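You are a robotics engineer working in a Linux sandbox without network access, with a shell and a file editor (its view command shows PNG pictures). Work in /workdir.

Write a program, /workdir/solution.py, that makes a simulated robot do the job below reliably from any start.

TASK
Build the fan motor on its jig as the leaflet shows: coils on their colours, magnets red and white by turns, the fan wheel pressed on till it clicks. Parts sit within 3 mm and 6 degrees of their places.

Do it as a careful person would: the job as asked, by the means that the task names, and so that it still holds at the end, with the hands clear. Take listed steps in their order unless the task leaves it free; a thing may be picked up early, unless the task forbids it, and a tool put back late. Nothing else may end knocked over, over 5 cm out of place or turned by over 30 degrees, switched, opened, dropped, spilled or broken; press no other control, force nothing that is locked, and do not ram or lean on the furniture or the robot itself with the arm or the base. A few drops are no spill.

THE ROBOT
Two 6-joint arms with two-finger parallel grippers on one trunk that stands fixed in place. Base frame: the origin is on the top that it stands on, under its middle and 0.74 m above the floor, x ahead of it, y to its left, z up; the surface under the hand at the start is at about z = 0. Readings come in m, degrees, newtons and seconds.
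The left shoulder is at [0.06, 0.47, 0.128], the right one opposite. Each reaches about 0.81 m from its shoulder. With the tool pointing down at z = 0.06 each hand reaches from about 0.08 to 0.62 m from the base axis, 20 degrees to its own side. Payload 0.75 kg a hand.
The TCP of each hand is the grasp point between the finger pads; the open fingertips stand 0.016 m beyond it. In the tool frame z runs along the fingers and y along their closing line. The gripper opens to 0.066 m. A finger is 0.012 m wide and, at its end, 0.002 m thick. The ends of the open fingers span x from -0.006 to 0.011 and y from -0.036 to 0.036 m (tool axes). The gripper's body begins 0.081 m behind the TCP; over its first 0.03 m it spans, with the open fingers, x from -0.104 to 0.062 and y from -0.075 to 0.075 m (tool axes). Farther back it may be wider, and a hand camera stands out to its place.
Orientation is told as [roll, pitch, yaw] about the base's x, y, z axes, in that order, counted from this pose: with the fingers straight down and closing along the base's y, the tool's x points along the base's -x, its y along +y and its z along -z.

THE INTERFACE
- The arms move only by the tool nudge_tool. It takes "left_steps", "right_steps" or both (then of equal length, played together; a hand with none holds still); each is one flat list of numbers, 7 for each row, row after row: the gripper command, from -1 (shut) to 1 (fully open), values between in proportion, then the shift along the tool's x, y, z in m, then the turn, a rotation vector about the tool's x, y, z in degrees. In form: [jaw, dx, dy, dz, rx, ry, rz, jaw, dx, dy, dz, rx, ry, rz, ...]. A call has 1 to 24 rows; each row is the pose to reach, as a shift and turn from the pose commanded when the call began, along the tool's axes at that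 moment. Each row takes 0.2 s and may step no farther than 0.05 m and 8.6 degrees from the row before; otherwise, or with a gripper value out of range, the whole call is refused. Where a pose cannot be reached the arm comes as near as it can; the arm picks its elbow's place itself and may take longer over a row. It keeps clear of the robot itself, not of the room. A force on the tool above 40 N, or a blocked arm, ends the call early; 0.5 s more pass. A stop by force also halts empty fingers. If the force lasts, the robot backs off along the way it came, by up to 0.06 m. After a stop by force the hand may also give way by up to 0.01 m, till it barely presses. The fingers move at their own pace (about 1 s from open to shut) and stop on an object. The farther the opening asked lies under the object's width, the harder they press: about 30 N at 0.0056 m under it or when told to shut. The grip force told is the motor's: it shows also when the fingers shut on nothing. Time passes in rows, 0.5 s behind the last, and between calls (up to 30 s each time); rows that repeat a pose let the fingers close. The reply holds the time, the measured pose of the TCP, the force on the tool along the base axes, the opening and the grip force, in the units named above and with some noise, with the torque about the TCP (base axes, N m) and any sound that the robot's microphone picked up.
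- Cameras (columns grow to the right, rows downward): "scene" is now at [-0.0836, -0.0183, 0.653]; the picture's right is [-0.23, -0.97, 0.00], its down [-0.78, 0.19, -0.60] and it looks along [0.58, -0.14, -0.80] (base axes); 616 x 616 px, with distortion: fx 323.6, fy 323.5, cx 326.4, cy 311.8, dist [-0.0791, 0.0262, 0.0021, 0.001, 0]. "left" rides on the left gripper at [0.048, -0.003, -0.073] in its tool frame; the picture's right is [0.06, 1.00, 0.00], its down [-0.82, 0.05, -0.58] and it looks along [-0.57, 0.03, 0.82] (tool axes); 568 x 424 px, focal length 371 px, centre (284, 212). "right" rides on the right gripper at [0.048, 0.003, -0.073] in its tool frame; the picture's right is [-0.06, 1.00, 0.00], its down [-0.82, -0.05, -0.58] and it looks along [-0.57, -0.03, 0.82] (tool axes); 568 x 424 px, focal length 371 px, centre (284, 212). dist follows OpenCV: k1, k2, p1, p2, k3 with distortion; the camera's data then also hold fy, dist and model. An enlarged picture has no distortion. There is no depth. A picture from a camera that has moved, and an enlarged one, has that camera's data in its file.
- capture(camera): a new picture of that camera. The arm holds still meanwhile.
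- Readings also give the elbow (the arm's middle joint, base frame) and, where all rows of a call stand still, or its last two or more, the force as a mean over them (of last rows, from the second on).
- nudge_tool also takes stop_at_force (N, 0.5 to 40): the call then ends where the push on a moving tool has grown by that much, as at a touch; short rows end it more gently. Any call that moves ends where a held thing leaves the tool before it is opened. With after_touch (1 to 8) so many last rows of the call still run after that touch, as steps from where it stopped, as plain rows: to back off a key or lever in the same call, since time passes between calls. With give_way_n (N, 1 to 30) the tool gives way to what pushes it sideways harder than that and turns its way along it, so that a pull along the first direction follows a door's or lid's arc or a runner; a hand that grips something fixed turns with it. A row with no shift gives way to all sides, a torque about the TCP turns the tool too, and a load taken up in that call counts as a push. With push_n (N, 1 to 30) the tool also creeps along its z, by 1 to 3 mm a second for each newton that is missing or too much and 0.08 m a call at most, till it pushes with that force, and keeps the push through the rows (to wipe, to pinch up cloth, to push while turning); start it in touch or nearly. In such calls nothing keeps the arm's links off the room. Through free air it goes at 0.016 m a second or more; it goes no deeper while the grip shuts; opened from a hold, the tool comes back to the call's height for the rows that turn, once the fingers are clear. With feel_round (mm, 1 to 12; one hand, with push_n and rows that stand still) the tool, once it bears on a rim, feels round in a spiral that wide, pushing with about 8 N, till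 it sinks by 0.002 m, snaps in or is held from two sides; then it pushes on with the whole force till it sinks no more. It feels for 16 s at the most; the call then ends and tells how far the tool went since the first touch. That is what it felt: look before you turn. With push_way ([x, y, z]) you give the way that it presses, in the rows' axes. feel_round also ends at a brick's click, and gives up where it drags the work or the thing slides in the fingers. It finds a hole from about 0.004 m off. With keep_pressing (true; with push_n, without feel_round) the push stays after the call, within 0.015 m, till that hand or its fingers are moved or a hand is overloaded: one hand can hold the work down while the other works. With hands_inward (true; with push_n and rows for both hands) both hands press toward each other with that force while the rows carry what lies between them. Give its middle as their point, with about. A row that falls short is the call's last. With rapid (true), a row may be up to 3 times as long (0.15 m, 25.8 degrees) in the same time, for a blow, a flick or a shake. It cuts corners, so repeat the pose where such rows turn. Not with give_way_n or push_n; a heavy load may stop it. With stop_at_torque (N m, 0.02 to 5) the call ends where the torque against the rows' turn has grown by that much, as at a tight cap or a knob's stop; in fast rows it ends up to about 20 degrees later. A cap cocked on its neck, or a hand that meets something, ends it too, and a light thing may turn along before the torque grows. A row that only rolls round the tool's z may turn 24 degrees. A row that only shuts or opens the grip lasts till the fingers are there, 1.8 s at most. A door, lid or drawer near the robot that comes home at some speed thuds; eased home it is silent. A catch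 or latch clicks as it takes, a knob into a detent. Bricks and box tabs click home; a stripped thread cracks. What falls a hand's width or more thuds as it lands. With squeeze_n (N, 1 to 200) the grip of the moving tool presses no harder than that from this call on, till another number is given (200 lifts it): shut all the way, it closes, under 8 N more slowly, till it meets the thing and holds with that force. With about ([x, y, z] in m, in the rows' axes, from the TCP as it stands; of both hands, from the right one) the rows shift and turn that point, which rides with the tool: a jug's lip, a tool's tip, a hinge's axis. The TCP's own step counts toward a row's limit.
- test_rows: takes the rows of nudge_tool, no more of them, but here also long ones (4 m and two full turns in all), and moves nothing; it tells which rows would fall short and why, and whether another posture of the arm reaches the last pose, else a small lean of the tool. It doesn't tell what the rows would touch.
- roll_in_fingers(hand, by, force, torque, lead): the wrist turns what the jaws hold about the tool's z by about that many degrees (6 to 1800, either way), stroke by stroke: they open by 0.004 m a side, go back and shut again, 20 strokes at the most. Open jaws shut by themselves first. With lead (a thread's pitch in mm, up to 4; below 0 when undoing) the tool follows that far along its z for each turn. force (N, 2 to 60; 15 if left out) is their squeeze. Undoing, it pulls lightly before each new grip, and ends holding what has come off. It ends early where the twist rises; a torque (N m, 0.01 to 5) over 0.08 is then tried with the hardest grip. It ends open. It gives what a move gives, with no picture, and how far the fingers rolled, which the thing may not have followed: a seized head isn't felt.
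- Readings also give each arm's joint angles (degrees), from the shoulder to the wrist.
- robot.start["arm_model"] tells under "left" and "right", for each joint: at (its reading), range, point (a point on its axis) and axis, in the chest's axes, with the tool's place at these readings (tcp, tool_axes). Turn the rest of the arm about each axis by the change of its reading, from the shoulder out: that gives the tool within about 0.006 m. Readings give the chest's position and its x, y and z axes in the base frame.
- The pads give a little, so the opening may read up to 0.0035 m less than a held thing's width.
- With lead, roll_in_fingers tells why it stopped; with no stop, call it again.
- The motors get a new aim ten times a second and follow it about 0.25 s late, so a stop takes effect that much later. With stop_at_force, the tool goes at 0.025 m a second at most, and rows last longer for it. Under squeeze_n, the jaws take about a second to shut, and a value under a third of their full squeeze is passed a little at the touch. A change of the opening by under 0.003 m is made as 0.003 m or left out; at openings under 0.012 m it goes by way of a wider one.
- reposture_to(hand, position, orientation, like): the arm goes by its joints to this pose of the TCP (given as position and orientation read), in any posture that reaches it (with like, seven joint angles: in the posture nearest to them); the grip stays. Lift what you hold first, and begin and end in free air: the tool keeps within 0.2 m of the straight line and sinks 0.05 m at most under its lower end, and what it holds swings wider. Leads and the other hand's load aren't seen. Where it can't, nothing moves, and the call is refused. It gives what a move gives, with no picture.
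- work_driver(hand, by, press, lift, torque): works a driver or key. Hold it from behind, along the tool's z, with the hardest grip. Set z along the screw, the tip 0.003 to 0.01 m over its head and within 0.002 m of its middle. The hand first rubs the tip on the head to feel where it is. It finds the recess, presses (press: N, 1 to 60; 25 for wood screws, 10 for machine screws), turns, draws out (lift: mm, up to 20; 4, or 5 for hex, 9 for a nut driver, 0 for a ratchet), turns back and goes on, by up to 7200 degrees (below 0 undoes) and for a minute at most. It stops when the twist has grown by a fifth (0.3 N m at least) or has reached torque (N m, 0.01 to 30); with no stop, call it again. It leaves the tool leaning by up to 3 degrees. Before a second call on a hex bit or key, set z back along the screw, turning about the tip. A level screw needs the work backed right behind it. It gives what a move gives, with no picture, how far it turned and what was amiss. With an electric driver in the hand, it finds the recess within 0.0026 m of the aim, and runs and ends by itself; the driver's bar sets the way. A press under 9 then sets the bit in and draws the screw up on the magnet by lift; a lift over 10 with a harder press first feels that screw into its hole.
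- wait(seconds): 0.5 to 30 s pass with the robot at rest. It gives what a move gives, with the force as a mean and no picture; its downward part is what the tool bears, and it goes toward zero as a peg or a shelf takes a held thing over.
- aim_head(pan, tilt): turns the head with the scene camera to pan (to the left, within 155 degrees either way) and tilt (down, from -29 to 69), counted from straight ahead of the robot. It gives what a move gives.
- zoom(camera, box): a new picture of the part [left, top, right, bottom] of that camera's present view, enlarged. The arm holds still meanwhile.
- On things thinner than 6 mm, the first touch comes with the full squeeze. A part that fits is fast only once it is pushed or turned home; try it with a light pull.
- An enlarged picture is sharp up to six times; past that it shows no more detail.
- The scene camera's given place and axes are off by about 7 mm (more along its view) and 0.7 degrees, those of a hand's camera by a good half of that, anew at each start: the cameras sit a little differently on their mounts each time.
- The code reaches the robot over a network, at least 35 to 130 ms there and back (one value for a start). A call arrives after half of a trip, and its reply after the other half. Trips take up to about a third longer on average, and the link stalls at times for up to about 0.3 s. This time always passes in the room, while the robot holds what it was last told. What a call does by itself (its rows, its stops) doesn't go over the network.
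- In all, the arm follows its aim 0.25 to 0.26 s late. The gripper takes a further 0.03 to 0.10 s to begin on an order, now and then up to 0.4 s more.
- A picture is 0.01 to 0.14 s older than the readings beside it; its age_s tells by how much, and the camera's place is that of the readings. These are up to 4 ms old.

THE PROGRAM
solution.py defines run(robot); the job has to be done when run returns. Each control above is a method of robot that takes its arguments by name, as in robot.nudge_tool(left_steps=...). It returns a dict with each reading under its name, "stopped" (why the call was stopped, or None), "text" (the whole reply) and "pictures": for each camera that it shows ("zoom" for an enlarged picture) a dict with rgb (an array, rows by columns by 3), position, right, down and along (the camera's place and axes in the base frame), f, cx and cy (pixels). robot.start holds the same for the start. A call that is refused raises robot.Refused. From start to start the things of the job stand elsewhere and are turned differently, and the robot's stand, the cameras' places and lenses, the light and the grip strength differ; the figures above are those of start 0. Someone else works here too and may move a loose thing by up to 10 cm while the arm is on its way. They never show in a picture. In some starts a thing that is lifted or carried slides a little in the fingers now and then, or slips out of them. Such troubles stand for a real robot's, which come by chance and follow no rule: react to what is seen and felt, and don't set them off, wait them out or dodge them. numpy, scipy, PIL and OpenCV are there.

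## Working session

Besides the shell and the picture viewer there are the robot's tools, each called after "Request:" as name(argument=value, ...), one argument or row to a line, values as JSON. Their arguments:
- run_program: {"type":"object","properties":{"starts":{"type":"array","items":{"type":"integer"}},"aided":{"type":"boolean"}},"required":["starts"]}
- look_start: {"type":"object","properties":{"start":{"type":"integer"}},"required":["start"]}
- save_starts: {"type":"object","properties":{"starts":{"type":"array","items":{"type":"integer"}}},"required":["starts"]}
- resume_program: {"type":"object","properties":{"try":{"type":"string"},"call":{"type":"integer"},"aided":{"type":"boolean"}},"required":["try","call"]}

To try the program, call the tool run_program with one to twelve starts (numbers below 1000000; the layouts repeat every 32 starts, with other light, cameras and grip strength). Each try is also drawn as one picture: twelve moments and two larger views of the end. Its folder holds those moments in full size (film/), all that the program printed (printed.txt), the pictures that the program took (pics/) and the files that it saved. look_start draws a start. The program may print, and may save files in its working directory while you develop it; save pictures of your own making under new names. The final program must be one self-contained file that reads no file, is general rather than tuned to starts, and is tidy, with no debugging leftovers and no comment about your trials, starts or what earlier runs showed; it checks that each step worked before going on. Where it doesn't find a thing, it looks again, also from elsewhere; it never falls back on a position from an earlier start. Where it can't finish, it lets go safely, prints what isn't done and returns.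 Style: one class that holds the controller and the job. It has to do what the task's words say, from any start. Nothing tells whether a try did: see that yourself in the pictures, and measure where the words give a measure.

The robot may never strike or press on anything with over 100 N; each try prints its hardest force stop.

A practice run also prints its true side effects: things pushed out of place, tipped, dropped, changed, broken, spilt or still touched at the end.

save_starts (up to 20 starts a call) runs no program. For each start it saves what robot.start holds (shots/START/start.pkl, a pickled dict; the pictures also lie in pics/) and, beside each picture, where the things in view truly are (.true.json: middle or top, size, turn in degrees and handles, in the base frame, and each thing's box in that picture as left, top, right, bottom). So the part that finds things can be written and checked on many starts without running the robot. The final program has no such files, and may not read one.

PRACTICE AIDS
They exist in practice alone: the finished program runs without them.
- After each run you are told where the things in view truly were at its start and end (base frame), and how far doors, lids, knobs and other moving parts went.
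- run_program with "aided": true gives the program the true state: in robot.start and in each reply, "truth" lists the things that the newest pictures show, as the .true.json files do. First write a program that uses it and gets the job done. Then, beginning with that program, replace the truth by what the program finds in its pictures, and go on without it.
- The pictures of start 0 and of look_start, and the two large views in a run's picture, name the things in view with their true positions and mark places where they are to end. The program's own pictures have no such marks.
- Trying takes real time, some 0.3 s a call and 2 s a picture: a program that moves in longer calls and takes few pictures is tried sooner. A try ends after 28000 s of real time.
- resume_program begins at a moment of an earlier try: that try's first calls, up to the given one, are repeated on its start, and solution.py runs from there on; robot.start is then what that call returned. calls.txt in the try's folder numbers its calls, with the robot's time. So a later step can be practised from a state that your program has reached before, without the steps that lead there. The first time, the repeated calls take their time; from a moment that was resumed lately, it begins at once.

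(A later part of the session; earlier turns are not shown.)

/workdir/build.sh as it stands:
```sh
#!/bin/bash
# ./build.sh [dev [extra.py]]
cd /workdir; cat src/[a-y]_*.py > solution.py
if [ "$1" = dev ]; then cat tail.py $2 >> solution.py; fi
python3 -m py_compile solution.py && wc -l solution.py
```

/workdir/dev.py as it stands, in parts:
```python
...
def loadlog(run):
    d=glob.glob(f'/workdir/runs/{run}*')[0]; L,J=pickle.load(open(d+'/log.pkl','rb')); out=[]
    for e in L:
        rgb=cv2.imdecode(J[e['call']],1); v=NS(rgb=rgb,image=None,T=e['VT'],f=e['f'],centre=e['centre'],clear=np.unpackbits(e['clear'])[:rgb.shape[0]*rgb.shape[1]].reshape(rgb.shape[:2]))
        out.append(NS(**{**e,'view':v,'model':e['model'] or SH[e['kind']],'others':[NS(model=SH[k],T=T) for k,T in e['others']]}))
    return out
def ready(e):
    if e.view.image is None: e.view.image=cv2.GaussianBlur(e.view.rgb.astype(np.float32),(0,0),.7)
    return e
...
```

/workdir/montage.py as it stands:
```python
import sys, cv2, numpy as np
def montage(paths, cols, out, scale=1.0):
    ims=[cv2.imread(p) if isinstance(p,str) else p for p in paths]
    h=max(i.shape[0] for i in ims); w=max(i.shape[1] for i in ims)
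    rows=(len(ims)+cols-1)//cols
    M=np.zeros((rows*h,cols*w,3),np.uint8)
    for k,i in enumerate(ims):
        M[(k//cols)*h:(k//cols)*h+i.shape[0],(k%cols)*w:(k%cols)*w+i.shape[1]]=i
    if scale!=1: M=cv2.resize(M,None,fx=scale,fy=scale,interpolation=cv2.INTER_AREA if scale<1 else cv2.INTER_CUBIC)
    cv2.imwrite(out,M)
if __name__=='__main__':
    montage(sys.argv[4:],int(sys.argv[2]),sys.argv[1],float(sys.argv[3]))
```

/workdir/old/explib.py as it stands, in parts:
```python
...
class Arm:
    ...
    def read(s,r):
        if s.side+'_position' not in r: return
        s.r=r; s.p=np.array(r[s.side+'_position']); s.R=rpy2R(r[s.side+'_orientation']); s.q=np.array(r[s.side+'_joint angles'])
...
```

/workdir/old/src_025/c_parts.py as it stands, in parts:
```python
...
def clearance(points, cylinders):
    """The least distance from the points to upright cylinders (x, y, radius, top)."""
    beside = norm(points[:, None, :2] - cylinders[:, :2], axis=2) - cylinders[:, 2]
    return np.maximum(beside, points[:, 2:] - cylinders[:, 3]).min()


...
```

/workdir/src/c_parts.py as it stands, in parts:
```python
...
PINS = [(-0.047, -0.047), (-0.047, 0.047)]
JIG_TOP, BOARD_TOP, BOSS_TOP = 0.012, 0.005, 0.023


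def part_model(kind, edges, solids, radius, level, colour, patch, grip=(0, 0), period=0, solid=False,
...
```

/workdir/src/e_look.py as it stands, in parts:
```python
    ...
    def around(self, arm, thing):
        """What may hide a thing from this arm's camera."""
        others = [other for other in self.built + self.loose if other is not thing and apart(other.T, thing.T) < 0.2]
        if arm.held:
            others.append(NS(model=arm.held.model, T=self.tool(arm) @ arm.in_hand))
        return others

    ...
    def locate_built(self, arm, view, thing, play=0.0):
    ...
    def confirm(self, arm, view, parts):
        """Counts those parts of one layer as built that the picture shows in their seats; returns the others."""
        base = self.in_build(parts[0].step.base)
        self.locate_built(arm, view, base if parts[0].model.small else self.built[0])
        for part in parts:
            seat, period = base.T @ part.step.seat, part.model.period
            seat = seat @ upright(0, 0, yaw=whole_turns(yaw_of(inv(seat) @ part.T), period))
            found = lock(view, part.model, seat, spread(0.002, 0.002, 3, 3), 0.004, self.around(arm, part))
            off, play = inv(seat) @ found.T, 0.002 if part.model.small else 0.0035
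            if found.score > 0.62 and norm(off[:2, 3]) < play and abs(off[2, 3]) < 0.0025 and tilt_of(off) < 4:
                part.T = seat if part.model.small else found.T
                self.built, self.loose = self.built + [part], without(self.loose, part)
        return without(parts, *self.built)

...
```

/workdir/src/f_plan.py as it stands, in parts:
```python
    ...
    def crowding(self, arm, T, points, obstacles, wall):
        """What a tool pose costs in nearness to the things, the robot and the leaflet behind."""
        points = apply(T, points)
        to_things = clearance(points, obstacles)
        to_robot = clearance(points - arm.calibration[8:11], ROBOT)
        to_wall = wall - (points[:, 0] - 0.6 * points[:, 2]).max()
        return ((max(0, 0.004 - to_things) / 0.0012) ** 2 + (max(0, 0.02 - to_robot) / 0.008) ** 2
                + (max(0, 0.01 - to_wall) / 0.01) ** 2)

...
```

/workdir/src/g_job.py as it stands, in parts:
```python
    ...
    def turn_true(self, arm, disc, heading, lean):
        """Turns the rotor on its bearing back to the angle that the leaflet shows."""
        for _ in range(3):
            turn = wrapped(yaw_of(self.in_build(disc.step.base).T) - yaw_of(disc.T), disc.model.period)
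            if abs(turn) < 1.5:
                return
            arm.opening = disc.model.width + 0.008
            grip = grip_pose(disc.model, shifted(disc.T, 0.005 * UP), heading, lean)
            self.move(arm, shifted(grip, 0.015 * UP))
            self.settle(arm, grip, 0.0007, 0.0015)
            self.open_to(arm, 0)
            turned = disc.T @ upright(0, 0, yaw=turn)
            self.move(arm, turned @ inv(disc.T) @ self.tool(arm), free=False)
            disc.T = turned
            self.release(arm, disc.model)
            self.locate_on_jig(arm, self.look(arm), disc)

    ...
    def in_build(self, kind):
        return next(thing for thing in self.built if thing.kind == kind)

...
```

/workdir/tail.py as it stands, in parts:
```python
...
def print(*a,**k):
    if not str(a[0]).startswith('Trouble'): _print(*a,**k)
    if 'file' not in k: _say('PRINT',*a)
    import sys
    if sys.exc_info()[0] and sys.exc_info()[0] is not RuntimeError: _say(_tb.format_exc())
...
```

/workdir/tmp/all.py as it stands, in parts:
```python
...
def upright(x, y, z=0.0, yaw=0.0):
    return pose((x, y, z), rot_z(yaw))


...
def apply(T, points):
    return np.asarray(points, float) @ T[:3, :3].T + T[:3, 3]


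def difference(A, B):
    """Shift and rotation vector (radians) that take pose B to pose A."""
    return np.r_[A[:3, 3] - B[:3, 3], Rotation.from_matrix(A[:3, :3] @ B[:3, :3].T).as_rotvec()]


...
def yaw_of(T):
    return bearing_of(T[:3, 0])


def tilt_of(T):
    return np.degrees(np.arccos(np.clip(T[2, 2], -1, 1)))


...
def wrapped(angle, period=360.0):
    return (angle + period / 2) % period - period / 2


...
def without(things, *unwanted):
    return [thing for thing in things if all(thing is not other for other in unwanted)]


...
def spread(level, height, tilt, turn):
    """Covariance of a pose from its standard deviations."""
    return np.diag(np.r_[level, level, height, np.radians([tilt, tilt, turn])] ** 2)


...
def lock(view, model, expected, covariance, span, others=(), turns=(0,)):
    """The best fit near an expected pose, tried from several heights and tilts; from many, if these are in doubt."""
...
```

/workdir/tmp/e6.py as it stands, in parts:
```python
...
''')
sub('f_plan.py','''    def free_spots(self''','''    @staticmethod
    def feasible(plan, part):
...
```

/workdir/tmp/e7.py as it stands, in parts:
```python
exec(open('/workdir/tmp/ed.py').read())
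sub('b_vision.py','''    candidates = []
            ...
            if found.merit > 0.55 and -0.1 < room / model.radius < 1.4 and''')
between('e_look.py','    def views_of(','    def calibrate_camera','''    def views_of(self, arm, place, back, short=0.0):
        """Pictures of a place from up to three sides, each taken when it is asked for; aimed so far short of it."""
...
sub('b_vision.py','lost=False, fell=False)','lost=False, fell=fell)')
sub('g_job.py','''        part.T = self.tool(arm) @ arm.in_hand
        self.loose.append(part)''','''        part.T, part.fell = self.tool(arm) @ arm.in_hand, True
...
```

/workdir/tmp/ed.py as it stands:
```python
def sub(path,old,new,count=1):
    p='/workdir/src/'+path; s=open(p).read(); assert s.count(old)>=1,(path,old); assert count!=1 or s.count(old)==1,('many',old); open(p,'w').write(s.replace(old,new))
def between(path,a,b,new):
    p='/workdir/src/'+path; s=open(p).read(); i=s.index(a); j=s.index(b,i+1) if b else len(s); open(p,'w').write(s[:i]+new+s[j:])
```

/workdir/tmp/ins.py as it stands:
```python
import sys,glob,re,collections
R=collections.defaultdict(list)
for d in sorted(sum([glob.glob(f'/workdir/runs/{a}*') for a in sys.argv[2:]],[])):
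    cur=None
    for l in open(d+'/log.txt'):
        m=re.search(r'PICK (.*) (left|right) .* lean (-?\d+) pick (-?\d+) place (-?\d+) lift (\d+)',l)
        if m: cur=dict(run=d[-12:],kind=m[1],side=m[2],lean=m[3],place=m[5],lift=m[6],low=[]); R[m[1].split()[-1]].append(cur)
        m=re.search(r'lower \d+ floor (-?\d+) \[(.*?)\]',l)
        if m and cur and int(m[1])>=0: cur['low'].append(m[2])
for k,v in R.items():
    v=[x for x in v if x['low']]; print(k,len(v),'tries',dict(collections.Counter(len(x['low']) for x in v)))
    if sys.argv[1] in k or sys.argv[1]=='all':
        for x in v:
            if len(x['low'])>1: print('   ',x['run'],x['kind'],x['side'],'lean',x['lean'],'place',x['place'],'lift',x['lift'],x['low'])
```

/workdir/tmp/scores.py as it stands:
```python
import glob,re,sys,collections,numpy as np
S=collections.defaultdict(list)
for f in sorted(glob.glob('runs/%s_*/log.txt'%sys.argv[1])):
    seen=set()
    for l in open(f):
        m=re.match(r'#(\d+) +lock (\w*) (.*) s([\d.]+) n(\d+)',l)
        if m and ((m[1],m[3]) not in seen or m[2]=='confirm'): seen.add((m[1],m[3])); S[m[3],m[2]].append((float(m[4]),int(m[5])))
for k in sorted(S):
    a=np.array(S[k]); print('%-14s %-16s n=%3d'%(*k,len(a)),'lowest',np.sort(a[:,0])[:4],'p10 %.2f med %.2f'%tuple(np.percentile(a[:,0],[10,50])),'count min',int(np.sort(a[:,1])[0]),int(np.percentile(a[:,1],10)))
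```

```bash
cd /workdir && cp -r src old/src_037 && python3 - <<'E'
exec(open('/workdir/tmp/ed.py').read())
between('e_look.py','''            seat, period = base.T @ part.step.seat''','''                part.T = seat if''','''            seat, play = base.T @ part.step.seat, 0.002 if part.model.small else 0.0035
            found = lock(view, part.model, seat, spread(0.002, 0.002, 3, 3), 0.004, self.around(arm, part))
            off = inv(seat) @ found.T
            if (found.score > 0.5 and found.count > 25
                    and norm(off[:2, 3]) < play and abs(off[2, 3]) < 0.0025 and tilt_of(off) < 4):
''')
sub('c_parts.py','''JIG_TOP, BOARD_TOP, BOSS_TOP = 0.012, 0.005, 0.023
''','''JIG_TOP, BOARD_TOP, BOSS_TOP = 0.012, 0.005, 0.023
JIG_CORNER = (0.068, 0.085, 0.013)
''')
sub('f_plan.py','''        to_things = clearance(points, obstacles)
''','''        to_jig = (abs(apply(inv(self.built[0].T), points)) - JIG_CORNER).max(1).min()
        to_things = min(clearance(points, obstacles), to_jig)
''')
sub('g_job.py','''        for _ in range(3):
            turn = wrapped(yaw_of(self.in_build(disc.step.base).T) - yaw_of(disc.T), disc.model.period)
            if abs(turn) < 1.5:
''','''        for _ in range(4):
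            turn = wrapped(yaw_of(self.built[0].T) - yaw_of(disc.T), disc.model.period)
            if abs(turn) < 0.7:
''')
E
sed -n '/def confirm/,/def inspect/p' src/e_look.py; ./build.sh dev; grep -n "period" src/*.py | cut -c1-150
```

```text
    def confirm(self, arm, view, parts):
        """Counts those parts of one layer as built that the picture shows in their seats; returns the others."""
        base = self.in_build(parts[0].step.base)
        self.locate_built(arm, view, base if parts[0].model.small else self.built[0])
        for part in parts:
            seat, play = base.T @ part.step.seat, 0.002 if part.model.small else 0.0035
            found = lock(view, part.model, seat, spread(0.002, 0.002, 3, 3), 0.004, self.around(arm, part))
            off = inv(seat) @ found.T
            if (found.score > 0.5 and found.count > 25
                    and norm(off[:2, 3]) < play and abs(off[2, 3]) < 0.0025 and tilt_of(off) < 4):
                part.T = seat if part.model.small else found.T
                self.built, self.loose = self.built + [part], without(self.loose, part)
        return without(parts, *self.built)

    def inspect(self, parts):
1656 solution.py
src/a_geometry.py:88:def wrapped(angle, period=360.0):
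src/a_geometry.py:89:    return (angle + period / 2) % period - period / 2
src/a_geometry.py:92:def whole_turns(angle, period):
src/a_geometry.py:93:    """The multiple of a period that is nearest to an angle."""
src/a_geometry.py:94:    return angle - wrapped(angle, period) if period else 0
src/b_vision.py:225:    return np.arange(0, model.period or 1, {180: 15, 360: 8}.get(model.period, 4))
src/c_parts.py:14:def part_model(kind, edges, solids, radius, level, colour, patch, grip=(0, 0), period=0, solid=False,
src/c_parts.py:19:    grip: (width, height) for the fingertips; period: the turn after which it looks the same;
src/c_parts.py:25:              colour=colour, patch=patch, width=grip[0], grip=grip[1], period=period, solid=solid,
src/c_parts.py:64:                 "radius": 0.013, "height": model.width, "level": radius, "grip": 0.0065, "period": 180,
src/c_parts.py:112:    return part_model("jig", edges, solids, 0.109, JIG_TOP, "grey", (0.03, JIG_TOP), period=360)
src/e_look.py:104:        turns = range(-18, 19, 3) if roughly and part.model.period else (0,)
src/f_plan.py:48:        turn = wrapped(yaw_of(goal) - yaw_of(start)) if part.model.period else 0
src/f_plan.py:49:        fits = (headings[:, None] - headings) % (part.model.period or 10) == 0
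src/f_plan.py:101:            for yaw in range(0, part.model.period or 1, 60):
src/g_job.py:123:            turn = whole_turns(turn, part.model.period) if part.model.period else turn
src/g_job.py:152:            turn = wrapped(yaw_of(self.built[0].T) - yaw_of(disc.T), disc.model.period)
```

```bash
cd /workdir && cat > tmp/fy.py <<'E'
exec(open('/workdir/dev.py').read())
for kind in('fan wheel','rotor disc'):
  out=[]
  for d in sorted(sum((glob.glob(f'runs/{r}_*') for r in sys.argv[1:]),[])):
    L=loadlog(os.path.basename(d))
    for e in L:
        if e.kind==kind and e.who=='confirm' and e.score>.6:
            ready(e); P=e.model.period; r=[]
            for wrong in(0,11,-17):
                ex=e.expected@upright(0,0,0,wrong)
                f=lock(e.view,e.model,ex,spread(.002,.002,3,3),.004,e.others,np.arange(-P/2,P/2,4))
                r.append(wrapped(yaw_of(inv(e.expected)@f.T),P))
            out.append(r+[f.score])
  print(kind); print(np.array(out).T.round(1))
E
python3 tmp/fy.py 030 036 037
```

```text
fan wheel
[[ 0.30  0.10  0.40  0.40 -0.00  0.30  0.30  0.90  0.50  0.20  0.40  0.10  0.10  0.20 -0.00 -0.10  0.30  0.30  0.40  0.30  0.40  0.10  0.30  0.10]
 [ 0.30  0.20  0.50  0.50  0.10  0.30  0.50  1.00  0.60  0.30  0.60  0.20  0.20  0.40  0.10 -0.00  0.40  0.40  0.50  0.40  0.40  0.20  0.40  0.20]
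 [ 0.10  0.00  0.20  0.30 -0.20  0.10  0.20  0.70  0.70 -0.00  0.20  0.10  0.00 -0.00 -0.20 -0.20  0.20  0.20  0.30  0.20  0.20 -0.00  0.20  0.00]
 [ 0.90  0.90  0.90  0.90  0.80  0.90  0.80  0.80  0.80  0.90  0.80  0.80  0.90  0.80  0.90  0.90  0.90  0.90  0.80  0.90  0.90  0.80  0.90  0.90]]
rotor disc
[[ 0.00  0.10 -0.00  0.20  0.00  0.10  0.00 -0.10  0.20  0.10  0.30  0.10 -0.30  0.20 -0.20  0.00  0.10  0.10 -0.10 -0.10  0.10 -0.00  0.70 -0.00 -0.00  0.10 -0.00]
 [ 0.10  0.10  0.00  0.30  0.10  0.10  0.00 -0.10  0.20  0.10  0.30  0.20 -0.20  0.20 -0.20  0.10  0.10  0.20 -0.00 -0.10  0.20 -0.00  0.80  0.00 -0.00  0.10  0.00]
 [-0.00  0.00 -0.10  0.10  0.00  0.00 -0.00 -0.20  0.20  0.00  0.30  0.10 -0.30  0.20 -0.30 -0.00 -0.00 -0.20 -0.20 -0.20  0.10 -0.10  0.70 -0.10 -0.00  0.00 -0.10]
 [ 0.90  0.90  0.90  0.90  0.90  0.90  0.90  0.90  1.00  1.00  0.90  0.90  0.90  0.90  0.90  0.90  0.90  0.90  0.90  0.90  0.80  0.90  0.90  0.80  1.00  0.90  0.90]]
```

```bash
cd /workdir && python3 - <<'E'
exec(open('/workdir/tmp/ed.py').read())
between('e_look.py','''        base = self.in_build(parts[0].step.base)
        self.locate_built(arm, view, base if''','''        return without(parts, *self.built)''','''        base, small = self.in_build(parts[0].step.base), parts[0].model.small
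        play, turns = (0.002, (0,)) if small else (0.0035, range(-24, 25, 4))
        self.locate_built(arm, view, base if small else self.built[0])
        for part in parts:
            seat = base.T @ part.step.seat
            found = lock(view, part.model, seat, spread(0.002, 0.002, 3, 3), 0.004, self.around(arm, part), turns)
            off = difference(found.T, seat)
            in_seat = norm(off[:2]) < play and abs(off[2]) < 0.0025 and np.degrees(norm(off[3:])) < 4
            if in_seat and found.score > 0.5 and found.count > 25:
                part.T = seat if small else found.T
                self.built, self.loose = self.built + [part], without(self.loose, part)
''')
E
sed -n '/def confirm/,/def inspect/p' src/e_look.py; ./build.sh dev; awk 'length>118{print FILENAME":"FNR": "length}' src/*.py
```

```text
    def confirm(self, arm, view, parts):
        """Counts those parts of one layer as built that the picture shows in their seats; returns the others."""
        base, small = self.in_build(parts[0].step.base), parts[0].model.small
        play, turns = (0.002, (0,)) if small else (0.0035, range(-24, 25, 4))
        self.locate_built(arm, view, base if small else self.built[0])
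        for part in parts:
            seat = base.T @ part.step.seat
            found = lock(view, part.model, seat, spread(0.002, 0.002, 3, 3), 0.004, self.around(arm, part), turns)
            off = difference(found.T, seat)
            in_seat = norm(off[:2]) < play and abs(off[2]) < 0.0025 and np.degrees(norm(off[3:])) < 4
            if in_seat and found.score > 0.5 and found.count > 25:
                part.T = seat if small else found.T
                self.built, self.loose = self.built + [part], without(self.loose, part)
        return without(parts, *self.built)

    def inspect(self, parts):
1657 solution.py
```

Request:
run_program(
  starts=[241,242,243,264,226,227,229,231,234,235],
)

```text
start 241: the program ran to its end; ended at 678 s after 713 calls; force stops 0; side effects: none; picture: runs/038_start241/film.png
truly, at the start (base frame, m): stator board middle [0.148, -0.097, 0.017], turned 172.0 degrees; red coil middle [0.078, 0.101, 0.008], turned 74.0 degrees; yellow coil middle [0.196, 0.179, 0.008], turned 167.0 degrees; blue coil middle [0.349, 0.09, 0.008], turned -49.0 degrees; red coil middle [0.215, 0.314, 0.008], turned 111.0 degrees; yellow coil middle [0.275, 0.276, 0.008], turned -164.0 degrees; blue coil middle [0.079, 0.173, 0.008], turned 129.0 degrees; red coil middle [0.327, 0.366, 0.008], turned -151.0 degrees; yellow coil middle [0.166, 0.312, 0.008], turned -130.0 degrees; blue coil middle [0.172, 0.366, 0.008], turned -94.0 degrees; double row bearing middle [0.21, 0.023, 0.006], turned -150.0 degrees; rotor disc middle [0.418, -0.022, 0.014], turned -111.0 degrees; red magnet middle [0.124, -0.265, 0.007], turned 171.0 degrees; white magnet middle [0.141, -0.364, 0.007], turned 164.0 degrees; red magnet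 middle [0.322, -0.294, 0.007], turned -81.0 degrees; white magnet middle [0.191, -0.309, 0.007], turned -52.0 degrees
truly, at the end (base frame, m): stator board middle [0.29, -0.05, 0.029], turned -90.0 degrees; red coil middle [0.309, -0.083, 0.025], turned 34.0 degrees; yellow coil middle [0.326, -0.062, 0.025], turned 147.0 degrees; blue coil middle [0.326, -0.037, 0.025], turned -60.0 degrees; red coil middle [0.309, -0.017, 0.025], turned 140.0 degrees; yellow coil middle [0.262, -0.074, 0.025], turned 166.0 degrees; blue coil middle [0.284, -0.087, 0.025], turned -172.0 degrees; red coil middle [0.253, -0.05, 0.025], turned 156.0 degrees; yellow coil middle [0.284, -0.012, 0.025], turned -81.0 degrees; blue coil middle [0.262, -0.026, 0.025], turned -13.0 degrees; double row bearing middle [0.29, -0.049, 0.041], turned -90.0 degrees; rotor disc middle [0.291, -0.049, 0.048], turned -90.0 degrees; white magnet middle [0.258, -0.067, 0.045], turned -43.0 degrees; red magnet middle [0.258, -0.029, 0.045], turned 130.0 degrees; fan wheel middle [0.291, -0.049, 0.065], turned 69.0 degrees; parts bin middle [0.645, 0.48, 0.035], turned -91.0 degrees
The fan motor is built.
t=925 built 20 clicked True notseated 0 setdown 0

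start 242: the program ran to its end; ended at 726 s after 678 calls; force stops 0; side effects: none; picture: runs/038_start242/film.png
truly, at the start (base frame, m): stator board middle [0.193, 0.054, 0.017], turned 87.0 degrees; red coil middle [0.286, 0.053, 0.008], turned -59.0 degrees; yellow coil middle [0.282, 0.189, 0.008], turned 93.0 degrees; blue coil middle [0.504, 0.191, 0.008], turned -105.0 degrees; red coil middle [0.229, 0.29, 0.008], turned -18.0 degrees; yellow coil middle [0.328, 0.232, 0.008], turned -89.0 degrees; blue coil middle [0.324, 0.157, 0.008], turned -58.0 degrees; red coil middle [0.471, 0.244, 0.008], turned 143.0 degrees; yellow coil middle [0.12, 0.263, 0.008], turned 172.0 degrees; blue coil middle [0.157, 0.359, 0.008], turned -27.0 degrees; double row bearing middle [0.319, 0.33, 0.006], turned -151.0 degrees; rotor disc middle [0.158, -0.184, 0.014], turned -91.0 degrees; red magnet middle [0.233, -0.356, 0.007], turned -101.0 degrees; white magnet middle [0.313, -0.505, 0.007], turned -174.0 degrees; red magnet middle [0.223, -0.393, 0.007], turned -94.0 degrees; white magnet middle [0.375, -0.486, 0.007], turned -160.0 degrees
truly, at the end (base frame, m): stator board middle [0.34, -0.101, 0.029], turned -91.0 degrees; red coil middle [0.303, -0.1, 0.025], turned -59.0 degrees; yellow coil middle [0.334, -0.063, 0.025], turned 109.0 degrees; blue coil middle [0.333, -0.138, 0.025], turned -112.0 degrees; red coil middle [0.359, -0.068, 0.025], turned 4.0 degrees; yellow coil middle [0.311, -0.124, 0.025], turned -130.0 degrees; blue coil middle [0.376, -0.088, 0.025], turned -62.0 degrees; red coil middle [0.359, -0.133, 0.025], turned 60.0 degrees; yellow coil middle [0.376, -0.114, 0.025], turned -19.0 degrees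; blue coil middle [0.311, -0.076, 0.025], turned 95.0 degrees; double row bearing middle [0.341, -0.1, 0.041], turned -180.0 degrees; rotor disc middle [0.341, -0.1, 0.048], turned -90.0 degrees; red magnet middle [0.309, -0.082, 0.045], turned -58.0 degrees; white magnet middle [0.341, -0.063, 0.045], turned -121.0 degrees; white magnet middle [0.309, -0.119, 0.045], turned -127.0 degrees; red magnet middle [0.341, -0.139, 0.045], turned -33.0 degrees
The fan motor is built.
t=964 built 20 clicked True notseated 0 setdown 0

start 243: the program ran to its end; ended at 631 s after 680 calls; force stops 0; side effects: none; picture: runs/038_start243/film.png
truly, at the start (base frame, m): stator board middle [0.207, 0.054, 0.017], turned -5.0 degrees; red coil middle [0.206, 0.214, 0.008], turned 28.0 degrees; yellow coil middle [0.24, 0.292, 0.008], turned -118.0 degrees; blue coil middle [0.294, 0.286, 0.008], turned -60.0 degrees; red coil middle [0.279, 0.23, 0.008], turned -171.0 degrees; yellow coil middle [0.363, 0.346, 0.008], turned -30.0 degrees; blue coil middle [0.159, 0.28, 0.008], turned -152.0 degrees; red coil middle [0.388, 0.403, 0.008], turned -118.0 degrees; yellow coil middle [0.113, 0.267, 0.008], turned -67.0 degrees; blue coil middle [0.273, 0.433, 0.008], turned -59.0 degrees; double row bearing middle [0.267, 0.355, 0.006], turned -40.0 degrees; rotor disc middle [0.224, -0.2, 0.014], turned -37.0 degrees; red magnet middle [0.339, -0.228, 0.007], turned -42.0 degrees; white magnet middle [0.201, -0.376, 0.007], turned 116.0 degrees; red magnet middle [0.311, -0.322, 0.007], turned -102.0 degrees; white magnet middle [0.369, -0.348, 0.007], turned 19.0 degrees
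truly, at the end (base frame, m): stator board middle [0.34, -0.001, 0.029], turned -90.0 degrees; yellow coil middle [0.311, -0.025, 0.025], turned -129.0 degrees; red coil middle [0.303, 0.0, 0.025], turned 169.0 degrees; blue coil middle [0.312, 0.024, 0.025], turned 148.0 degrees; rotor disc middle [0.341, 0.0, 0.048], turned -30.0 degrees; red magnet middle [0.374, 0.019, 0.045], turned -32.0 degrees; white magnet middle [0.307, -0.019, 0.045], turned 147.0 degrees; red magnet middle [0.308, 0.019, 0.045], turned -26.0 degrees; white magnet middle [0.374, -0.019, 0.045], turned 64.0 degrees; red magnet middle [0.34, -0.038, 0.045], turned -43.0 degrees; white magnet middle [0.34, 0.038, 0.045], turned 168.0 degrees; fan wheel middle [0.341, 0.0, 0.065], turned 30.0 degrees; parts bin middle [0.695, -0.53, 0.035], turned -91.0 degrees; parts bin middle [0.695, 0.53, 0.035], turned -91.0 degrees
The fan motor is built.
t=866 built 20 clicked True notseated 0 setdown 0

start 264: the program ran to its end; ended at 632 s after 620 calls; force stops 0; side effects: none; picture: runs/038_start264/film.png
truly, at the start (base frame, m): stator board middle [0.518, 0.142, 0.017], turned 33.0 degrees; red coil middle [0.138, 0.02, 0.008], turned -4.0 degrees; yellow coil middle [0.196, 0.164, 0.008], turned -149.0 degrees; blue coil middle [0.244, 0.087, 0.008], turned -171.0 degrees; red coil middle [0.382, 0.14, 0.008], turned -104.0 degrees; yellow coil middle [0.351, 0.205, 0.008], turned -11.0 degrees; blue coil middle [0.111, 0.189, 0.008], turned 177.0 degrees; red coil middle [0.436, 0.246, 0.008], turned -85.0 degrees; yellow coil middle [0.074, 0.265, 0.008], turned 147.0 degrees; blue coil middle [0.296, 0.217, 0.008], turned 132.0 degrees; double row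 bearing middle [0.256, -0.239, 0.006], turned -74.0 degrees; rotor disc middle [0.503, -0.491, 0.014], turned -89.0 degrees; red magnet middle [0.156, -0.341, 0.007], turned -58.0 degrees; white magnet middle [0.18, -0.455, 0.007], turned 64.0 degrees; red magnet middle [0.279, -0.44, 0.007], turned -52.0 degrees; white magnet middle [0.279, -0.538, 0.007], turned 87.0 degrees
truly, at the end (base frame, m): stator board middle [0.34, -0.099, 0.029], turned -90.0 degrees; red coil middle [0.302, -0.099, 0.025], turned -13.0 degrees; yellow coil middle [0.376, -0.112, 0.025], turned -179.0 degrees; blue coil middle [0.334, -0.137, 0.025], turned 109.0 degrees; red coil middle [0.359, -0.133, 0.025], turned -135.0 degrees; yellow coil middle [0.311, -0.124, 0.025], turned -38.0 degrees; blue coil middle [0.311, -0.075, 0.025], turned 157.0 degrees; red coil middle [0.359, -0.067, 0.025], turned -85.0 degrees; yellow coil middle [0.334, -0.062, 0.025], turned -173.0 degrees; blue coil middle [0.376, -0.087, 0.025], turned 132.0 degrees; rotor disc middle [0.34, -0.099, 0.048], turned -30.0 degrees; red magnet middle [0.307, -0.081, 0.045], turned 7.0 degrees; white magnet middle [0.339, -0.061, 0.045], turned 175.0 degrees; white magnet middle [0.307, -0.118, 0.045], turned -130.0 degrees; fan wheel middle [0.34, -0.099, 0.065], turned 70.0 degrees; fan motor leaflet middle [0.579, -0.295, 0.133], turned -67.0 degrees
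The fan motor is built.
t=821 built 20 clicked True notseated 0 setdown 1

start 226: the program ran to its end; ended at 658 s after 641 calls; force stops 0; side effects: none; picture: runs/038_start226/film.png
truly, at the start (base frame, m): stator board middle [0.152, 0.198, 0.017], turned 5.0 degrees; red coil middle [0.331, 0.252, 0.008], turned 109.0 degrees; yellow coil middle [0.257, 0.178, 0.008], turned 31.0 degrees; blue coil middle [0.411, 0.207, 0.008], turned 81.0 degrees; red coil middle [0.29, 0.222, 0.008], turned 164.0 degrees; yellow coil middle [0.414, 0.346, 0.008], turned 5.0 degrees; blue coil middle [0.293, 0.378, 0.008], turned -130.0 degrees; red coil middle [0.386, 0.421, 0.008], turned -85.0 degrees; yellow coil middle [0.236, 0.369, 0.008], turned -150.0 degrees; blue coil middle [0.27, 0.424, 0.008], turned -71.0 degrees; double row bearing middle [0.023, 0.282, 0.006], turned -26.0 degrees; rotor disc middle [0.166, 0.011, 0.014], turned -136.0 degrees; red magnet middle [0.156, -0.265, 0.007], turned 84.0 degrees; white magnet middle [0.22, -0.302, 0.007], turned 3.0 degrees; red magnet middle [0.247, -0.215, 0.007], turned -110.0 degrees; white magnet middle [0.22, -0.357, 0.007], turned 68.0 degrees
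truly, at the end (base frame, m): stator board middle [0.34, 0.0, 0.029], turned -90.0 degrees; red coil middle [0.359, -0.033, 0.025], turned 116.0 degrees; yellow coil middle [0.376, -0.013, 0.025], turned 0.0 degrees; blue coil middle [0.376, 0.013, 0.025], turned 60.0 degrees; red coil middle [0.359, 0.033, 0.025], turned -155.0 degrees; yellow coil middle [0.311, -0.024, 0.025], turned -44.0 degrees; blue coil middle [0.334, -0.038, 0.025], turned -139.0 degrees; red coil middle [0.302, 0.0, 0.025], turned -145.0 degrees; yellow coil middle [0.334, 0.038, 0.025], turned -130.0 degrees; blue coil middle [0.311, 0.025, 0.025], turned -170.0 degrees; double row bearing middle [0.34, 0.0, 0.041], turned -10.0 degrees; rotor disc middle [0.341, 0.0, 0.048], turned -150.0 degrees; red magnet middle [0.307, 0.019, 0.045], turned 80.0 degrees; red magnet middle [0.373, 0.019, 0.045], turned -109.0 degrees; white magnet middle [0.307, -0.019, 0.045], turned 86.0 degrees; red magnet middle [0.341, -0.038, 0.045], turned -92.0 degrees
The fan motor is built.
t=850 built 20 clicked True notseated 0 setdown 0

start 227: the program ran to its end; ended at 708 s after 642 calls; force stops 0; side effects: none; picture: runs/038_start227/film.png
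truly, at the start (base frame, m): stator board middle [0.387, 0.113, 0.017], turned 1.0 degrees; red coil middle [0.063, 0.065, 0.008], turned -155.0 degrees; yellow coil middle [0.198, 0.168, 0.008], turned -102.0 degrees; blue coil middle [0.259, 0.172, 0.008], turned 103.0 degrees; red coil middle [0.173, 0.239, 0.008], turned -67.0 degrees; yellow coil middle [0.384, 0.328, 0.008], turned -96.0 degrees; blue coil middle [0.111, 0.166, 0.008], turned -25.0 degrees; red coil middle [0.444, 0.282, 0.008], turned 9.0 degrees; yellow coil middle [0.256, 0.246, 0.008], turned 176.0 degrees; blue coil middle [0.346, 0.258, 0.008], turned -122.0 degrees; double row bearing middle [0.151, -0.054, 0.006], turned 70.0 degrees; rotor disc middle [0.121, -0.211, 0.014], turned -38.0 degrees; red magnet middle [0.095, -0.351, 0.007], turned 118.0 degrees; white magnet middle [0.217, -0.392, 0.007], turned -28.0 degrees; red magnet middle [0.165, -0.331, 0.007], turned 41.0 degrees; white magnet middle [0.255, -0.463, 0.007], turned 59.0 degrees
truly, at the end (base frame, m): stator board middle [0.29, -0.049, 0.029], turned -90.0 degrees; red coil middle [0.309, -0.017, 0.025], turned -23.0 degrees; yellow coil middle [0.283, -0.012, 0.025], turned -43.0 degrees; blue coil middle [0.261, -0.025, 0.025], turned 44.0 degrees; red coil middle [0.252, -0.05, 0.025], turned -97.0 degrees; yellow coil middle [0.261, -0.074, 0.025], turned -145.0 degrees; blue coil middle [0.284, -0.087, 0.025], turned 25.0 degrees; yellow coil middle [0.326, -0.062, 0.025], turned 135.0 degrees; blue coil middle [0.326, -0.036, 0.025], turned -141.0 degrees; double row bearing middle [0.29, -0.049, 0.041], turned 55.0 degrees; rotor disc middle [0.29, -0.049, 0.048], turned -31.0 degrees; red magnet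 middle [0.257, -0.029, 0.045], turned 49.0 degrees; white magnet middle [0.257, -0.067, 0.045], turned 110.0 degrees; fan wheel middle [0.29, -0.049, 0.065], turned 149.0 degrees; parts bin middle [0.645, 0.48, 0.035], turned -91.0 degrees; parts bin middle [0.645, -0.58, 0.035], turned -91.0 degrees
The fan motor is built.
t=930 built 20 clicked True notseated 0 setdown 0

start 229: the program ran to its end; ended at 731 s after 673 calls; force stops 0; side effects: none; picture: runs/038_start229/film.png
truly, at the start (base frame, m): stator board middle [0.192, 0.066, 0.017], turned -152.0 degrees; red coil middle [0.378, 0.101, 0.008], turned 84.0 degrees; yellow coil middle [0.351, 0.155, 0.008], turned 141.0 degrees; blue coil middle [0.276, 0.197, 0.008], turned 74.0 degrees; red coil middle [0.345, 0.356, 0.008], turned -96.0 degrees; yellow coil middle [0.326, 0.282, 0.008], turned 171.0 degrees; blue coil middle [0.073, 0.241, 0.008], turned -130.0 degrees; red coil middle [0.465, 0.455, 0.008], turned -80.0 degrees; yellow coil middle [0.239, 0.441, 0.008], turned -86.0 degrees; blue coil middle [0.286, 0.484, 0.008], turned 14.0 degrees; double row bearing middle [0.269, -0.158, 0.006], turned -27.0 degrees; rotor disc middle [0.087, -0.134, 0.014], turned -135.0 degrees; red magnet middle [0.305, -0.206, 0.007], turned 24.0 degrees; white magnet middle [0.188, -0.405, 0.007], turned 141.0 degrees; red magnet middle [0.231, -0.28, 0.007], turned -117.0 degrees; white magnet middle [0.268, -0.372, 0.007], turned -21.0 degrees
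truly, at the end (base frame, m): stator board middle [0.34, -0.001, 0.029], turned -90.0 degrees; red coil middle [0.302, -0.001, 0.025], turned -145.0 degrees; blue coil middle [0.311, 0.023, 0.025], turned -159.0 degrees; yellow coil middle [0.311, -0.025, 0.025], turned -136.0 degrees; rotor disc middle [0.34, -0.001, 0.048], turned -150.0 degrees; red magnet middle [0.307, 0.017, 0.045], turned -98.0 degrees; white magnet middle [0.307, -0.02, 0.045], turned 8.0 degrees; fan wheel middle [0.34, -0.001, 0.065], turned -10.0 degrees; parts bin middle [0.695, 0.53, 0.035], turned -91.0 degrees; parts bin middle [0.695, -0.53, 0.035], turned -91.0 degrees; fan motor leaflet middle [0.556, 0.13, 0.133], turned -93.0 degrees
The fan motor is built.
t=925 built 20 clicked True notseated 0 setdown 0

start 231: the program ran to its end; ended at 754 s after 718 calls; force stops 0; side effects: none; picture: runs/038_start231/film.png
truly, at the start (base frame, m): stator board middle [0.133, 0.114, 0.017], turned 161.0 degrees; red coil middle [0.241, 0.243, 0.008], turned -54.0 degrees; yellow coil middle [0.336, 0.342, 0.008], turned -54.0 degrees; blue coil middle [0.498, 0.357, 0.008], turned -89.0 degrees; red coil middle [0.427, 0.404, 0.008], turned -58.0 degrees; yellow coil middle [0.323, 0.425, 0.008], turned 100.0 degrees; blue coil middle [0.306, 0.285, 0.008], turned -59.0 degrees; red coil middle [0.23, 0.434, 0.008], turned -115.0 degrees; yellow coil middle [0.345, 0.471, 0.008], turned -103.0 degrees; blue coil middle [0.437, 0.452, 0.008], turned 120.0 degrees; double row bearing middle [0.44, 0.573, 0.006], turned 101.0 degrees; rotor disc middle [0.198, -0.061, 0.014], turned 105.0 degrees; red magnet middle [0.065, -0.163, 0.007], turned 130.0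 degrees; white magnet middle [0.171, -0.35, 0.007], turned -171.0 degrees; red magnet middle [0.269, -0.189, 0.007], turned -109.0 degrees; white magnet middle [0.31, -0.322, 0.007], turned -166.0 degrees
truly, at the end (base frame, m): stator board middle [0.34, 0.099, 0.029], turned -90.0 degrees; red coil middle [0.302, 0.1, 0.025], turned -75.0 degrees; blue coil middle [0.311, 0.124, 0.025], turned -138.0 degrees; yellow coil middle [0.311, 0.074, 0.025], turned 49.0 degrees; blue coil middle [0.334, 0.062, 0.025], turned -39.0 degrees; rotor disc middle [0.341, 0.099, 0.048], turned 150.0 degrees; red magnet middle [0.308, 0.118, 0.045], turned -69.0 degrees; red magnet middle [0.341, 0.06, 0.045], turned 108.0 degrees; white magnet middle [0.308, 0.079, 0.045], turned -66.0 degrees; fan wheel middle [0.341, 0.099, 0.065], turned -171.0 degrees; parts bin middle [0.695, -0.43, 0.035], turned -91.0 degrees
The fan motor is built.
t=988 built 20 clicked True notseated 0 setdown 4

start 234: the program ran to its end; ended at 644 s after 606 calls; force stops 0; side effects: none; picture: runs/038_start234/film.png
truly, at the start (base frame, m): stator board middle [0.411, 0.137, 0.017], turned 78.0 degrees; red coil middle [0.297, 0.185, 0.008], turned -99.0 degrees; yellow coil middle [0.24, 0.209, 0.008], turned -113.0 degrees; blue coil middle [0.35, 0.261, 0.008], turned -66.0 degrees; red coil middle [0.281, 0.273, 0.008], turned -122.0 degrees; yellow coil middle [0.363, 0.314, 0.008], turned -93.0 degrees; blue coil middle [0.155, 0.235, 0.008], turned 59.0 degrees; red coil middle [0.375, 0.354, 0.008], turned -93.0 degrees; yellow coil middle [0.107, 0.237, 0.008], turned -42.0 degrees; blue coil middle [0.196, 0.375, 0.008], turned -72.0 degrees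; double row bearing middle [0.147, -0.058, 0.006], turned -36.0 degrees; rotor disc middle [0.299, -0.254, 0.014], turned 159.0 degrees; red magnet middle [0.107, -0.233, 0.007], turned -59.0 degrees; white magnet middle [0.309, -0.395, 0.007], turned -68.0 degrees; red magnet middle [0.253, -0.429, 0.007], turned 83.0 degrees; white magnet middle [0.174, -0.374, 0.007], turned -96.0 degrees
truly, at the end (base frame, m): stator board middle [0.34, -0.051, 0.029], turned -90.0 degrees; red coil middle [0.359, -0.083, 0.025], turned -138.0 degrees; yellow coil middle [0.333, -0.013, 0.025], turned -63.0 degrees; blue coil middle [0.375, -0.038, 0.025], turned -86.0 degrees; red coil middle [0.359, -0.017, 0.025], turned -102.0 degrees; yellow coil middle [0.375, -0.063, 0.025], turned -154.0 degrees; blue coil middle [0.334, -0.088, 0.025], turned 99.0 degrees; red coil middle [0.302, -0.051, 0.025], turned -142.0 degrees; yellow coil middle [0.31, -0.075, 0.025], turned -33.0 degrees; blue coil middle [0.311, -0.027, 0.025], turned -152.0 degrees; rotor disc middle [0.339, -0.051, 0.048], turned 151.0 degrees; white magnet middle [0.339, -0.013, 0.045], turned -28.0 degrees; red magnet middle [0.306, -0.033, 0.045], turned 134.0 degrees; white magnet middle [0.307, -0.07, 0.045], turned 177.0 degrees; fan wheel middle [0.339, -0.051, 0.065], turned -170.0 degrees; parts bin middle [0.695, 0.48, 0.035], turned -91.0 degrees
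The fan motor is built.
t=846 built 20 clicked True notseated 0 setdown 0

start 235: the program ran to its end; ended at 811 s after 729 calls; force stops 0; side effects: none; picture: runs/038_start235/film.png
truly, at the start (base frame, m): stator board middle [0.185, 0.235, 0.017], turned -169.0 degrees; red coil middle [0.286, 0.353, 0.008], turned -110.0 degrees; yellow coil middle [0.242, 0.396, 0.008], turned -45.0 degrees; blue coil middle [0.346, 0.352, 0.008], turned -58.0 degrees; red coil middle [0.278, 0.477, 0.008], turned -22.0 degrees; yellow coil middle [0.362, 0.296, 0.008], turned 51.0 degrees; blue coil middle [0.186, 0.439, 0.008], turned 142.0 degrees; red coil middle [0.364, 0.512, 0.008], turned -5.0 degrees; yellow coil middle [0.309, 0.543, 0.008], turned 98.0 degrees; blue coil middle [0.192, 0.564, 0.008], turned -36.0 degrees; double row bearing middle [0.321, 0.223, 0.006], turned -23.0 degrees; rotor disc middle [0.504, -0.276, 0.014], turned 65.0 degrees; red magnet middle [0.251, -0.295, 0.007], turned 173.0 degrees; white magnet middle [0.211, -0.237, 0.007], turned -13.0 degrees; red magnet middle [0.365, -0.162, 0.007], turned -156.0 degrees; white magnet middle [0.135, -0.347, 0.007], turned 117.0 degrees
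truly, at the end (base frame, m): stator board middle [0.34, 0.1, 0.029], turned -90.0 degrees; red coil middle [0.302, 0.099, 0.025], turned -159.0 degrees; blue coil middle [0.31, 0.124, 0.025], turned 41.0 degrees; yellow coil middle [0.311, 0.076, 0.025], turned 27.0 degrees; blue coil middle [0.334, 0.062, 0.025], turned -94.0 degrees; rotor disc middle [0.34, 0.1, 0.048], turned 90.0 degrees; red magnet middle [0.307, 0.118, 0.045], turned -85.0 degrees; red magnet middle [0.341, 0.061, 0.045], turned -135.0 degrees; white magnet middle [0.307, 0.081, 0.045], turned -70.0 degrees; fan wheel middle [0.34, 0.1, 0.065], turned 29.0 degrees; parts bin middle [0.695, -0.43, 0.035], turned -91.0 degrees; parts bin middle [0.695, 0.63, 0.035], turned -91.0 degrees
The fan motor is built.
t=1045 built 20 clicked True notseated 0 setdown 4
```

```bash
cd /workdir; cp -r src old/src_038; for d in runs/038_*; do echo ${d#runs/} $(grep -E "TURNED" $d/log.txt | cut -d' ' -f3,4 | tr '\n' ' ') $(grep -E "PRINT Trouble|Traceback" $d/log.txt | cut -c1-110| tr '\n' ' ') $(grep -E "PRESSED" $d/log.txt | cut -d' ' -f3,4); done; python3 tmp/ins.py all 038; python3 tmp/scores.py 038; grep -h "TEXT" runs/038_*/log.txt | grep -v test_rows | cut -d' ' -f2- | cut -c1-130 | sort | uniq -c
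```

```text
038_start226 9 -0.1 True 14
038_start227 0 -0.3 #76 PRINT Trouble: the red coil is not where it was seen. True 15
038_start229 8 0.4 #201 PRINT Trouble: the yellow coil is not where it was seen. True 17
038_start231 8 0.8 True 15
038_start234 0 0.0 True 15
038_start235 0 -0.9 True 18
038_start241 0 -0.7 #591 PRINT Trouble: the right hand does not get to its place. True 18
038_start242 8 -0.5 True 16
038_start243 0 1.1 True 15
038_start264 8 -0.2 True 14
board 10 tries {1: 10}
coil 90 tries {1: 89, 2: 1}
    038_start231 red coil left lean 0 place -70 lift 0 ['2.2 -2.3 15.2', '0.0 0.6 -0.8']
bearing 10 tries {1: 10}
disc 10 tries {1: 10}
magnet 60 tries {1: 59, 2: 1}
    038_start235 red magnet right lean -10 place -140 lift 0 ['1.4 0.7 2.4', '-0.1 -0.2 0.9']
wheel 10 tries {1: 10}
bearing        confirm          n= 20 lowest [0.8  0.83 0.84 0.87] p10 0.84 med 0.94 count min 90 94
bearing        locate_held      n= 30 lowest [0.61 0.62 0.63 0.65] p10 0.65 med 0.76 count min 68 72
bearing        locate_loose     n= 20 lowest [0.68 0.71 0.74 0.75] p10 0.74 med 0.86 count min 76 82
blue coil      confirm          n= 60 lowest [0.83 0.84 0.87 0.88] p10 0.89 med 0.94 count min 59 65
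blue coil      locate_held      n= 90 lowest [0.54 0.6  0.63 0.66] p10 0.75 med 0.88 count min 33 59
blue coil      locate_loose     n= 60 lowest [0.91 0.92 0.92 0.92] p10 0.94 med 0.98 count min 53 73
fan wheel      confirm          n= 10 lowest [0.82 0.82 0.82 0.83] p10 0.82 med 0.85 count min 99 99
fan wheel      locate_built     n= 10 lowest [0.77 0.78 0.82 0.83] p10 0.78 med 0.84 count min 91 94
fan wheel      locate_held      n= 30 lowest [0.74 0.75 0.75 0.75] p10 0.75 med 0.84 count min 55 59
fan wheel      locate_held_from_head n= 20 lowest [0.48 0.48 0.56 0.58] p10 0.55 med 0.61 count min 65 74
fan wheel      locate_loose     n= 30 lowest [0.75 0.76 0.77 0.78] p10 0.78 med 0.92 count min 75 76
fingers        calibrate_camera n= 40 lowest [0.95 0.97 0.97 0.98] p10 0.98 med 1.00 count min 99 101
jig            locate_built     n=133 lowest [0.7  0.71 0.71 0.72] p10 0.80 med 0.91 count min 57 113
jig            locate_held_from_head n= 60 lowest [0.57 0.57 0.62 0.63] p10 0.72 med 0.87 count min 142 165
red coil       confirm          n= 60 lowest [0.74 0.82 0.85 0.85] p10 0.88 med 0.94 count min 53 67
red coil       locate_held      n= 91 lowest [0.64 0.7  0.71 0.72] p10 0.74 med 0.81 count min 49 58
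red coil       locate_loose     n= 63 lowest [0.02 0.84 0.87 0.87] p10 0.89 med 0.95 count min 1 71
red magnet     confirm          n= 60 lowest [0.9  0.91 0.92 0.93] p10 0.95 med 0.97 count min 44 46
red magnet     locate_held      n= 99 lowest [0.84 0.85 0.85 0.86] p10 0.88 med 0.93 count min 59 62
red magnet     locate_loose     n= 69 lowest [0.76 0.8  0.88 0.91] p10 0.93 med 0.97 count min 51 65
rotor disc     confirm          n= 10 lowest [0.84 0.87 0.89 0.92] p10 0.87 med 0.94 count min 189 198
rotor disc     locate_built     n=206 lowest [0.7  0.7  0.73 0.75] p10 0.79 med 0.87 count min 59 69
rotor disc     locate_held      n= 30 lowest [0.67 0.68 0.68 0.68] p10 0.68 med 0.76 count min 88 94
rotor disc     locate_held_from_head n= 20 lowest [0.36 0.37 0.48 0.48] p10 0.47 med 0.53 count min 83 111
rotor disc     locate_loose     n= 30 lowest [0.75 0.78 0.78 0.8 ] p10 0.80 med 0.92 count min 131 143
stator board   confirm          n= 10 lowest [0.91 0.93 0.95 0.96] p10 0.93 med 0.97 count min 266 274
stator board   locate_built     n=321 lowest [0.79 0.8  0.82 0.82] p10 0.87 med 0.92 count min 50 74
stator board   locate_held      n= 30 lowest [0.85 0.86 0.86 0.86] p10 0.86 med 0.92 count min 133 135
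stator board   locate_held_from_head n= 20 lowest [0.57 0.57 0.64 0.64] p10 0.63 med 0.68 count min 191 223
stator board   locate_loose     n= 30 lowest [0.88 0.89 0.89 0.9 ] p10 0.90 med 0.96 count min 152 190
white magnet   confirm          n= 60 lowest [0.78 0.82 0.83 0.84] p10 0.88 med 0.98 count min 40 43
white magnet   locate_held      n=100 lowest [0.69 0.69 0.72 0.72] p10 0.73 med 0.81 count min 43 51
white magnet   locate_loose     n= 72 lowest [0.88 0.92 0.93 0.94] p10 0.95 med 0.97 count min 52 63
yellow coil    confirm          n= 60 lowest [0.86 0.87 0.89 0.89] p10 0.89 med 0.95 count min 54 65
yellow coil    locate_held      n= 90 lowest [0.74 0.76 0.77 0.78] p10 0.83 med 0.88 count min 48 64
yellow coil    locate_loose     n= 62 lowest [0.01 0.91 0.91 0.91] p10 0.93 med 0.98 count min 0 74
     11   TEXT nudge_tool None ["right hand out of reach, approached as far as the arm can: row 1 (row 1: the arm would meet the robot's b
     10   TEXT nudge_tool None ['heard: snap']
```

```bash
cd /workdir && awk -F'[# ]' '$2>=556 && $2<=612' runs/038_start241/log.txt | cut -c1-330 | awk '!/TEXT nudge_tool/ || ++n<=2'
```

```text
#559    settle 4 [0.7 -0.3 0.1]
#561    lower 2 floor 0 [0.8 0.3 0.0] F [-0.3, -0.9, 3.1]
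#562    gap 24.4 -> 24.4 [1.2 0.8 3.0]
#565    lock locate_built rotor disc s0.90 n145 [0.5 -0.1 0.3] [0.0 0.0 -0.8]
#565    lock confirm white magnet s0.99 n49 [0.4 0.0 0.8] [1.1 0.0 0.0]
#565 SEATED white magnet [250.6 -79.6 37.5] 0 []
#568    lock locate_loose white magnet s0.95 n63 [2.4 -0.2 0.2] [0.2 -0.2 -0.0]
#568 PICK white magnet right [135 -376 0] cost 5.4 lean -10 pick 50 place 30 lift 0 t=742
#569   TEXT nudge_tool None ["right hand out of reach, approached as far as the arm can: row 1 (row 1: the arm would meet the robot's body; short by 0.019 m and 1.0 degrees)"]
#571    lock locate_loose white magnet s0.99 n66 [-0.4 0.1 0.2] [0.5 -0.3 -0.0]
#572   TEXT nudge_tool None ["right hand out of reach, approached as far as the arm can: row 1 (row 1: the arm would meet the robot's body; short by 0.005 m and 1.0 degrees)"]
#591 PRINT Trouble: the right hand does not get to its place.
#591 FREE_HANDS [('left', None, 65.6), ('right', None, 32.0)]
#604 survey missing [] [('jig', '[283 -61]', 0), ('fan wheel', '[297 -207]', 0), ('white magnet', '[132 -376]', 0)]
#605   TEXT test_rows None ["right hand would fall short: row 7, 8, 9, 10, 11, 12 (row 7: the arm would meet the robot's body; short by 0.014 m and 0.0 degrees; no clear posture reaches the last pose from here)"]
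#606   TEXT test_rows None ["right hand would fall short: row 7, 8, 9, 10, 11, 12 (row 7: the arm would meet the robot's body; short by 0.014 m and 0.0 degrees; no clear posture reaches the last pose from here)"]
#607   TEXT test_rows None ["right hand would fall short: row 7, 8, 9, 10, 11, 12 (row 7: the arm would meet the robot's body; short by 0.014 m and 0.0 degrees; no clear posture reaches the last pose from here)"]
#608   TEXT test_rows None ["right hand would fall short: row 7, 8, 9, 10, 11, 12 (row 7: the arm would meet the robot's body; short by 0.011 m and 0.0 degrees; no clear posture reaches the last pose from here; it does with the tool turned by [-26.0, -13.0, 5.0] degrees about the base axes)"]
#609   TEXT test_rows None ["right hand would fall short: row 7, 8, 9, 10, 11, 12 (row 7: the arm would meet the robot's body; short by 0.011 m and 0.0 degrees; no clear posture reaches the last pose from here; it does with the tool turned by [-26.0, -13.0, 5.0] degrees about the base axes)"]
#610   TEXT test_rows None ["right hand would fall short: row 7, 8, 9, 10, 11, 12 (row 7: the arm would meet the robot's body; short by 0.011 m and 0.0 degrees; no clear posture reaches the last pose from here; it does with the tool turned by [-26.0, -13.0, 5.0] degrees about the base axes)"]
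#611   TEXT test_rows None ["right hand would fall short: row 7, 8, 9, 10, 11, 12 (row 7: the arm would meet the robot's body; short by 0.015 m and 0.0 degrees; no clear posture reaches the last pose from here)"]
#612   TEXT test_rows None ["right hand would fall short: row 7, 8, 9, 10, 11, 12 (row 7: the arm would meet the robot's body; short by 0.015 m and 0.0 degrees; no clear posture reaches the last pose from here)"]
```

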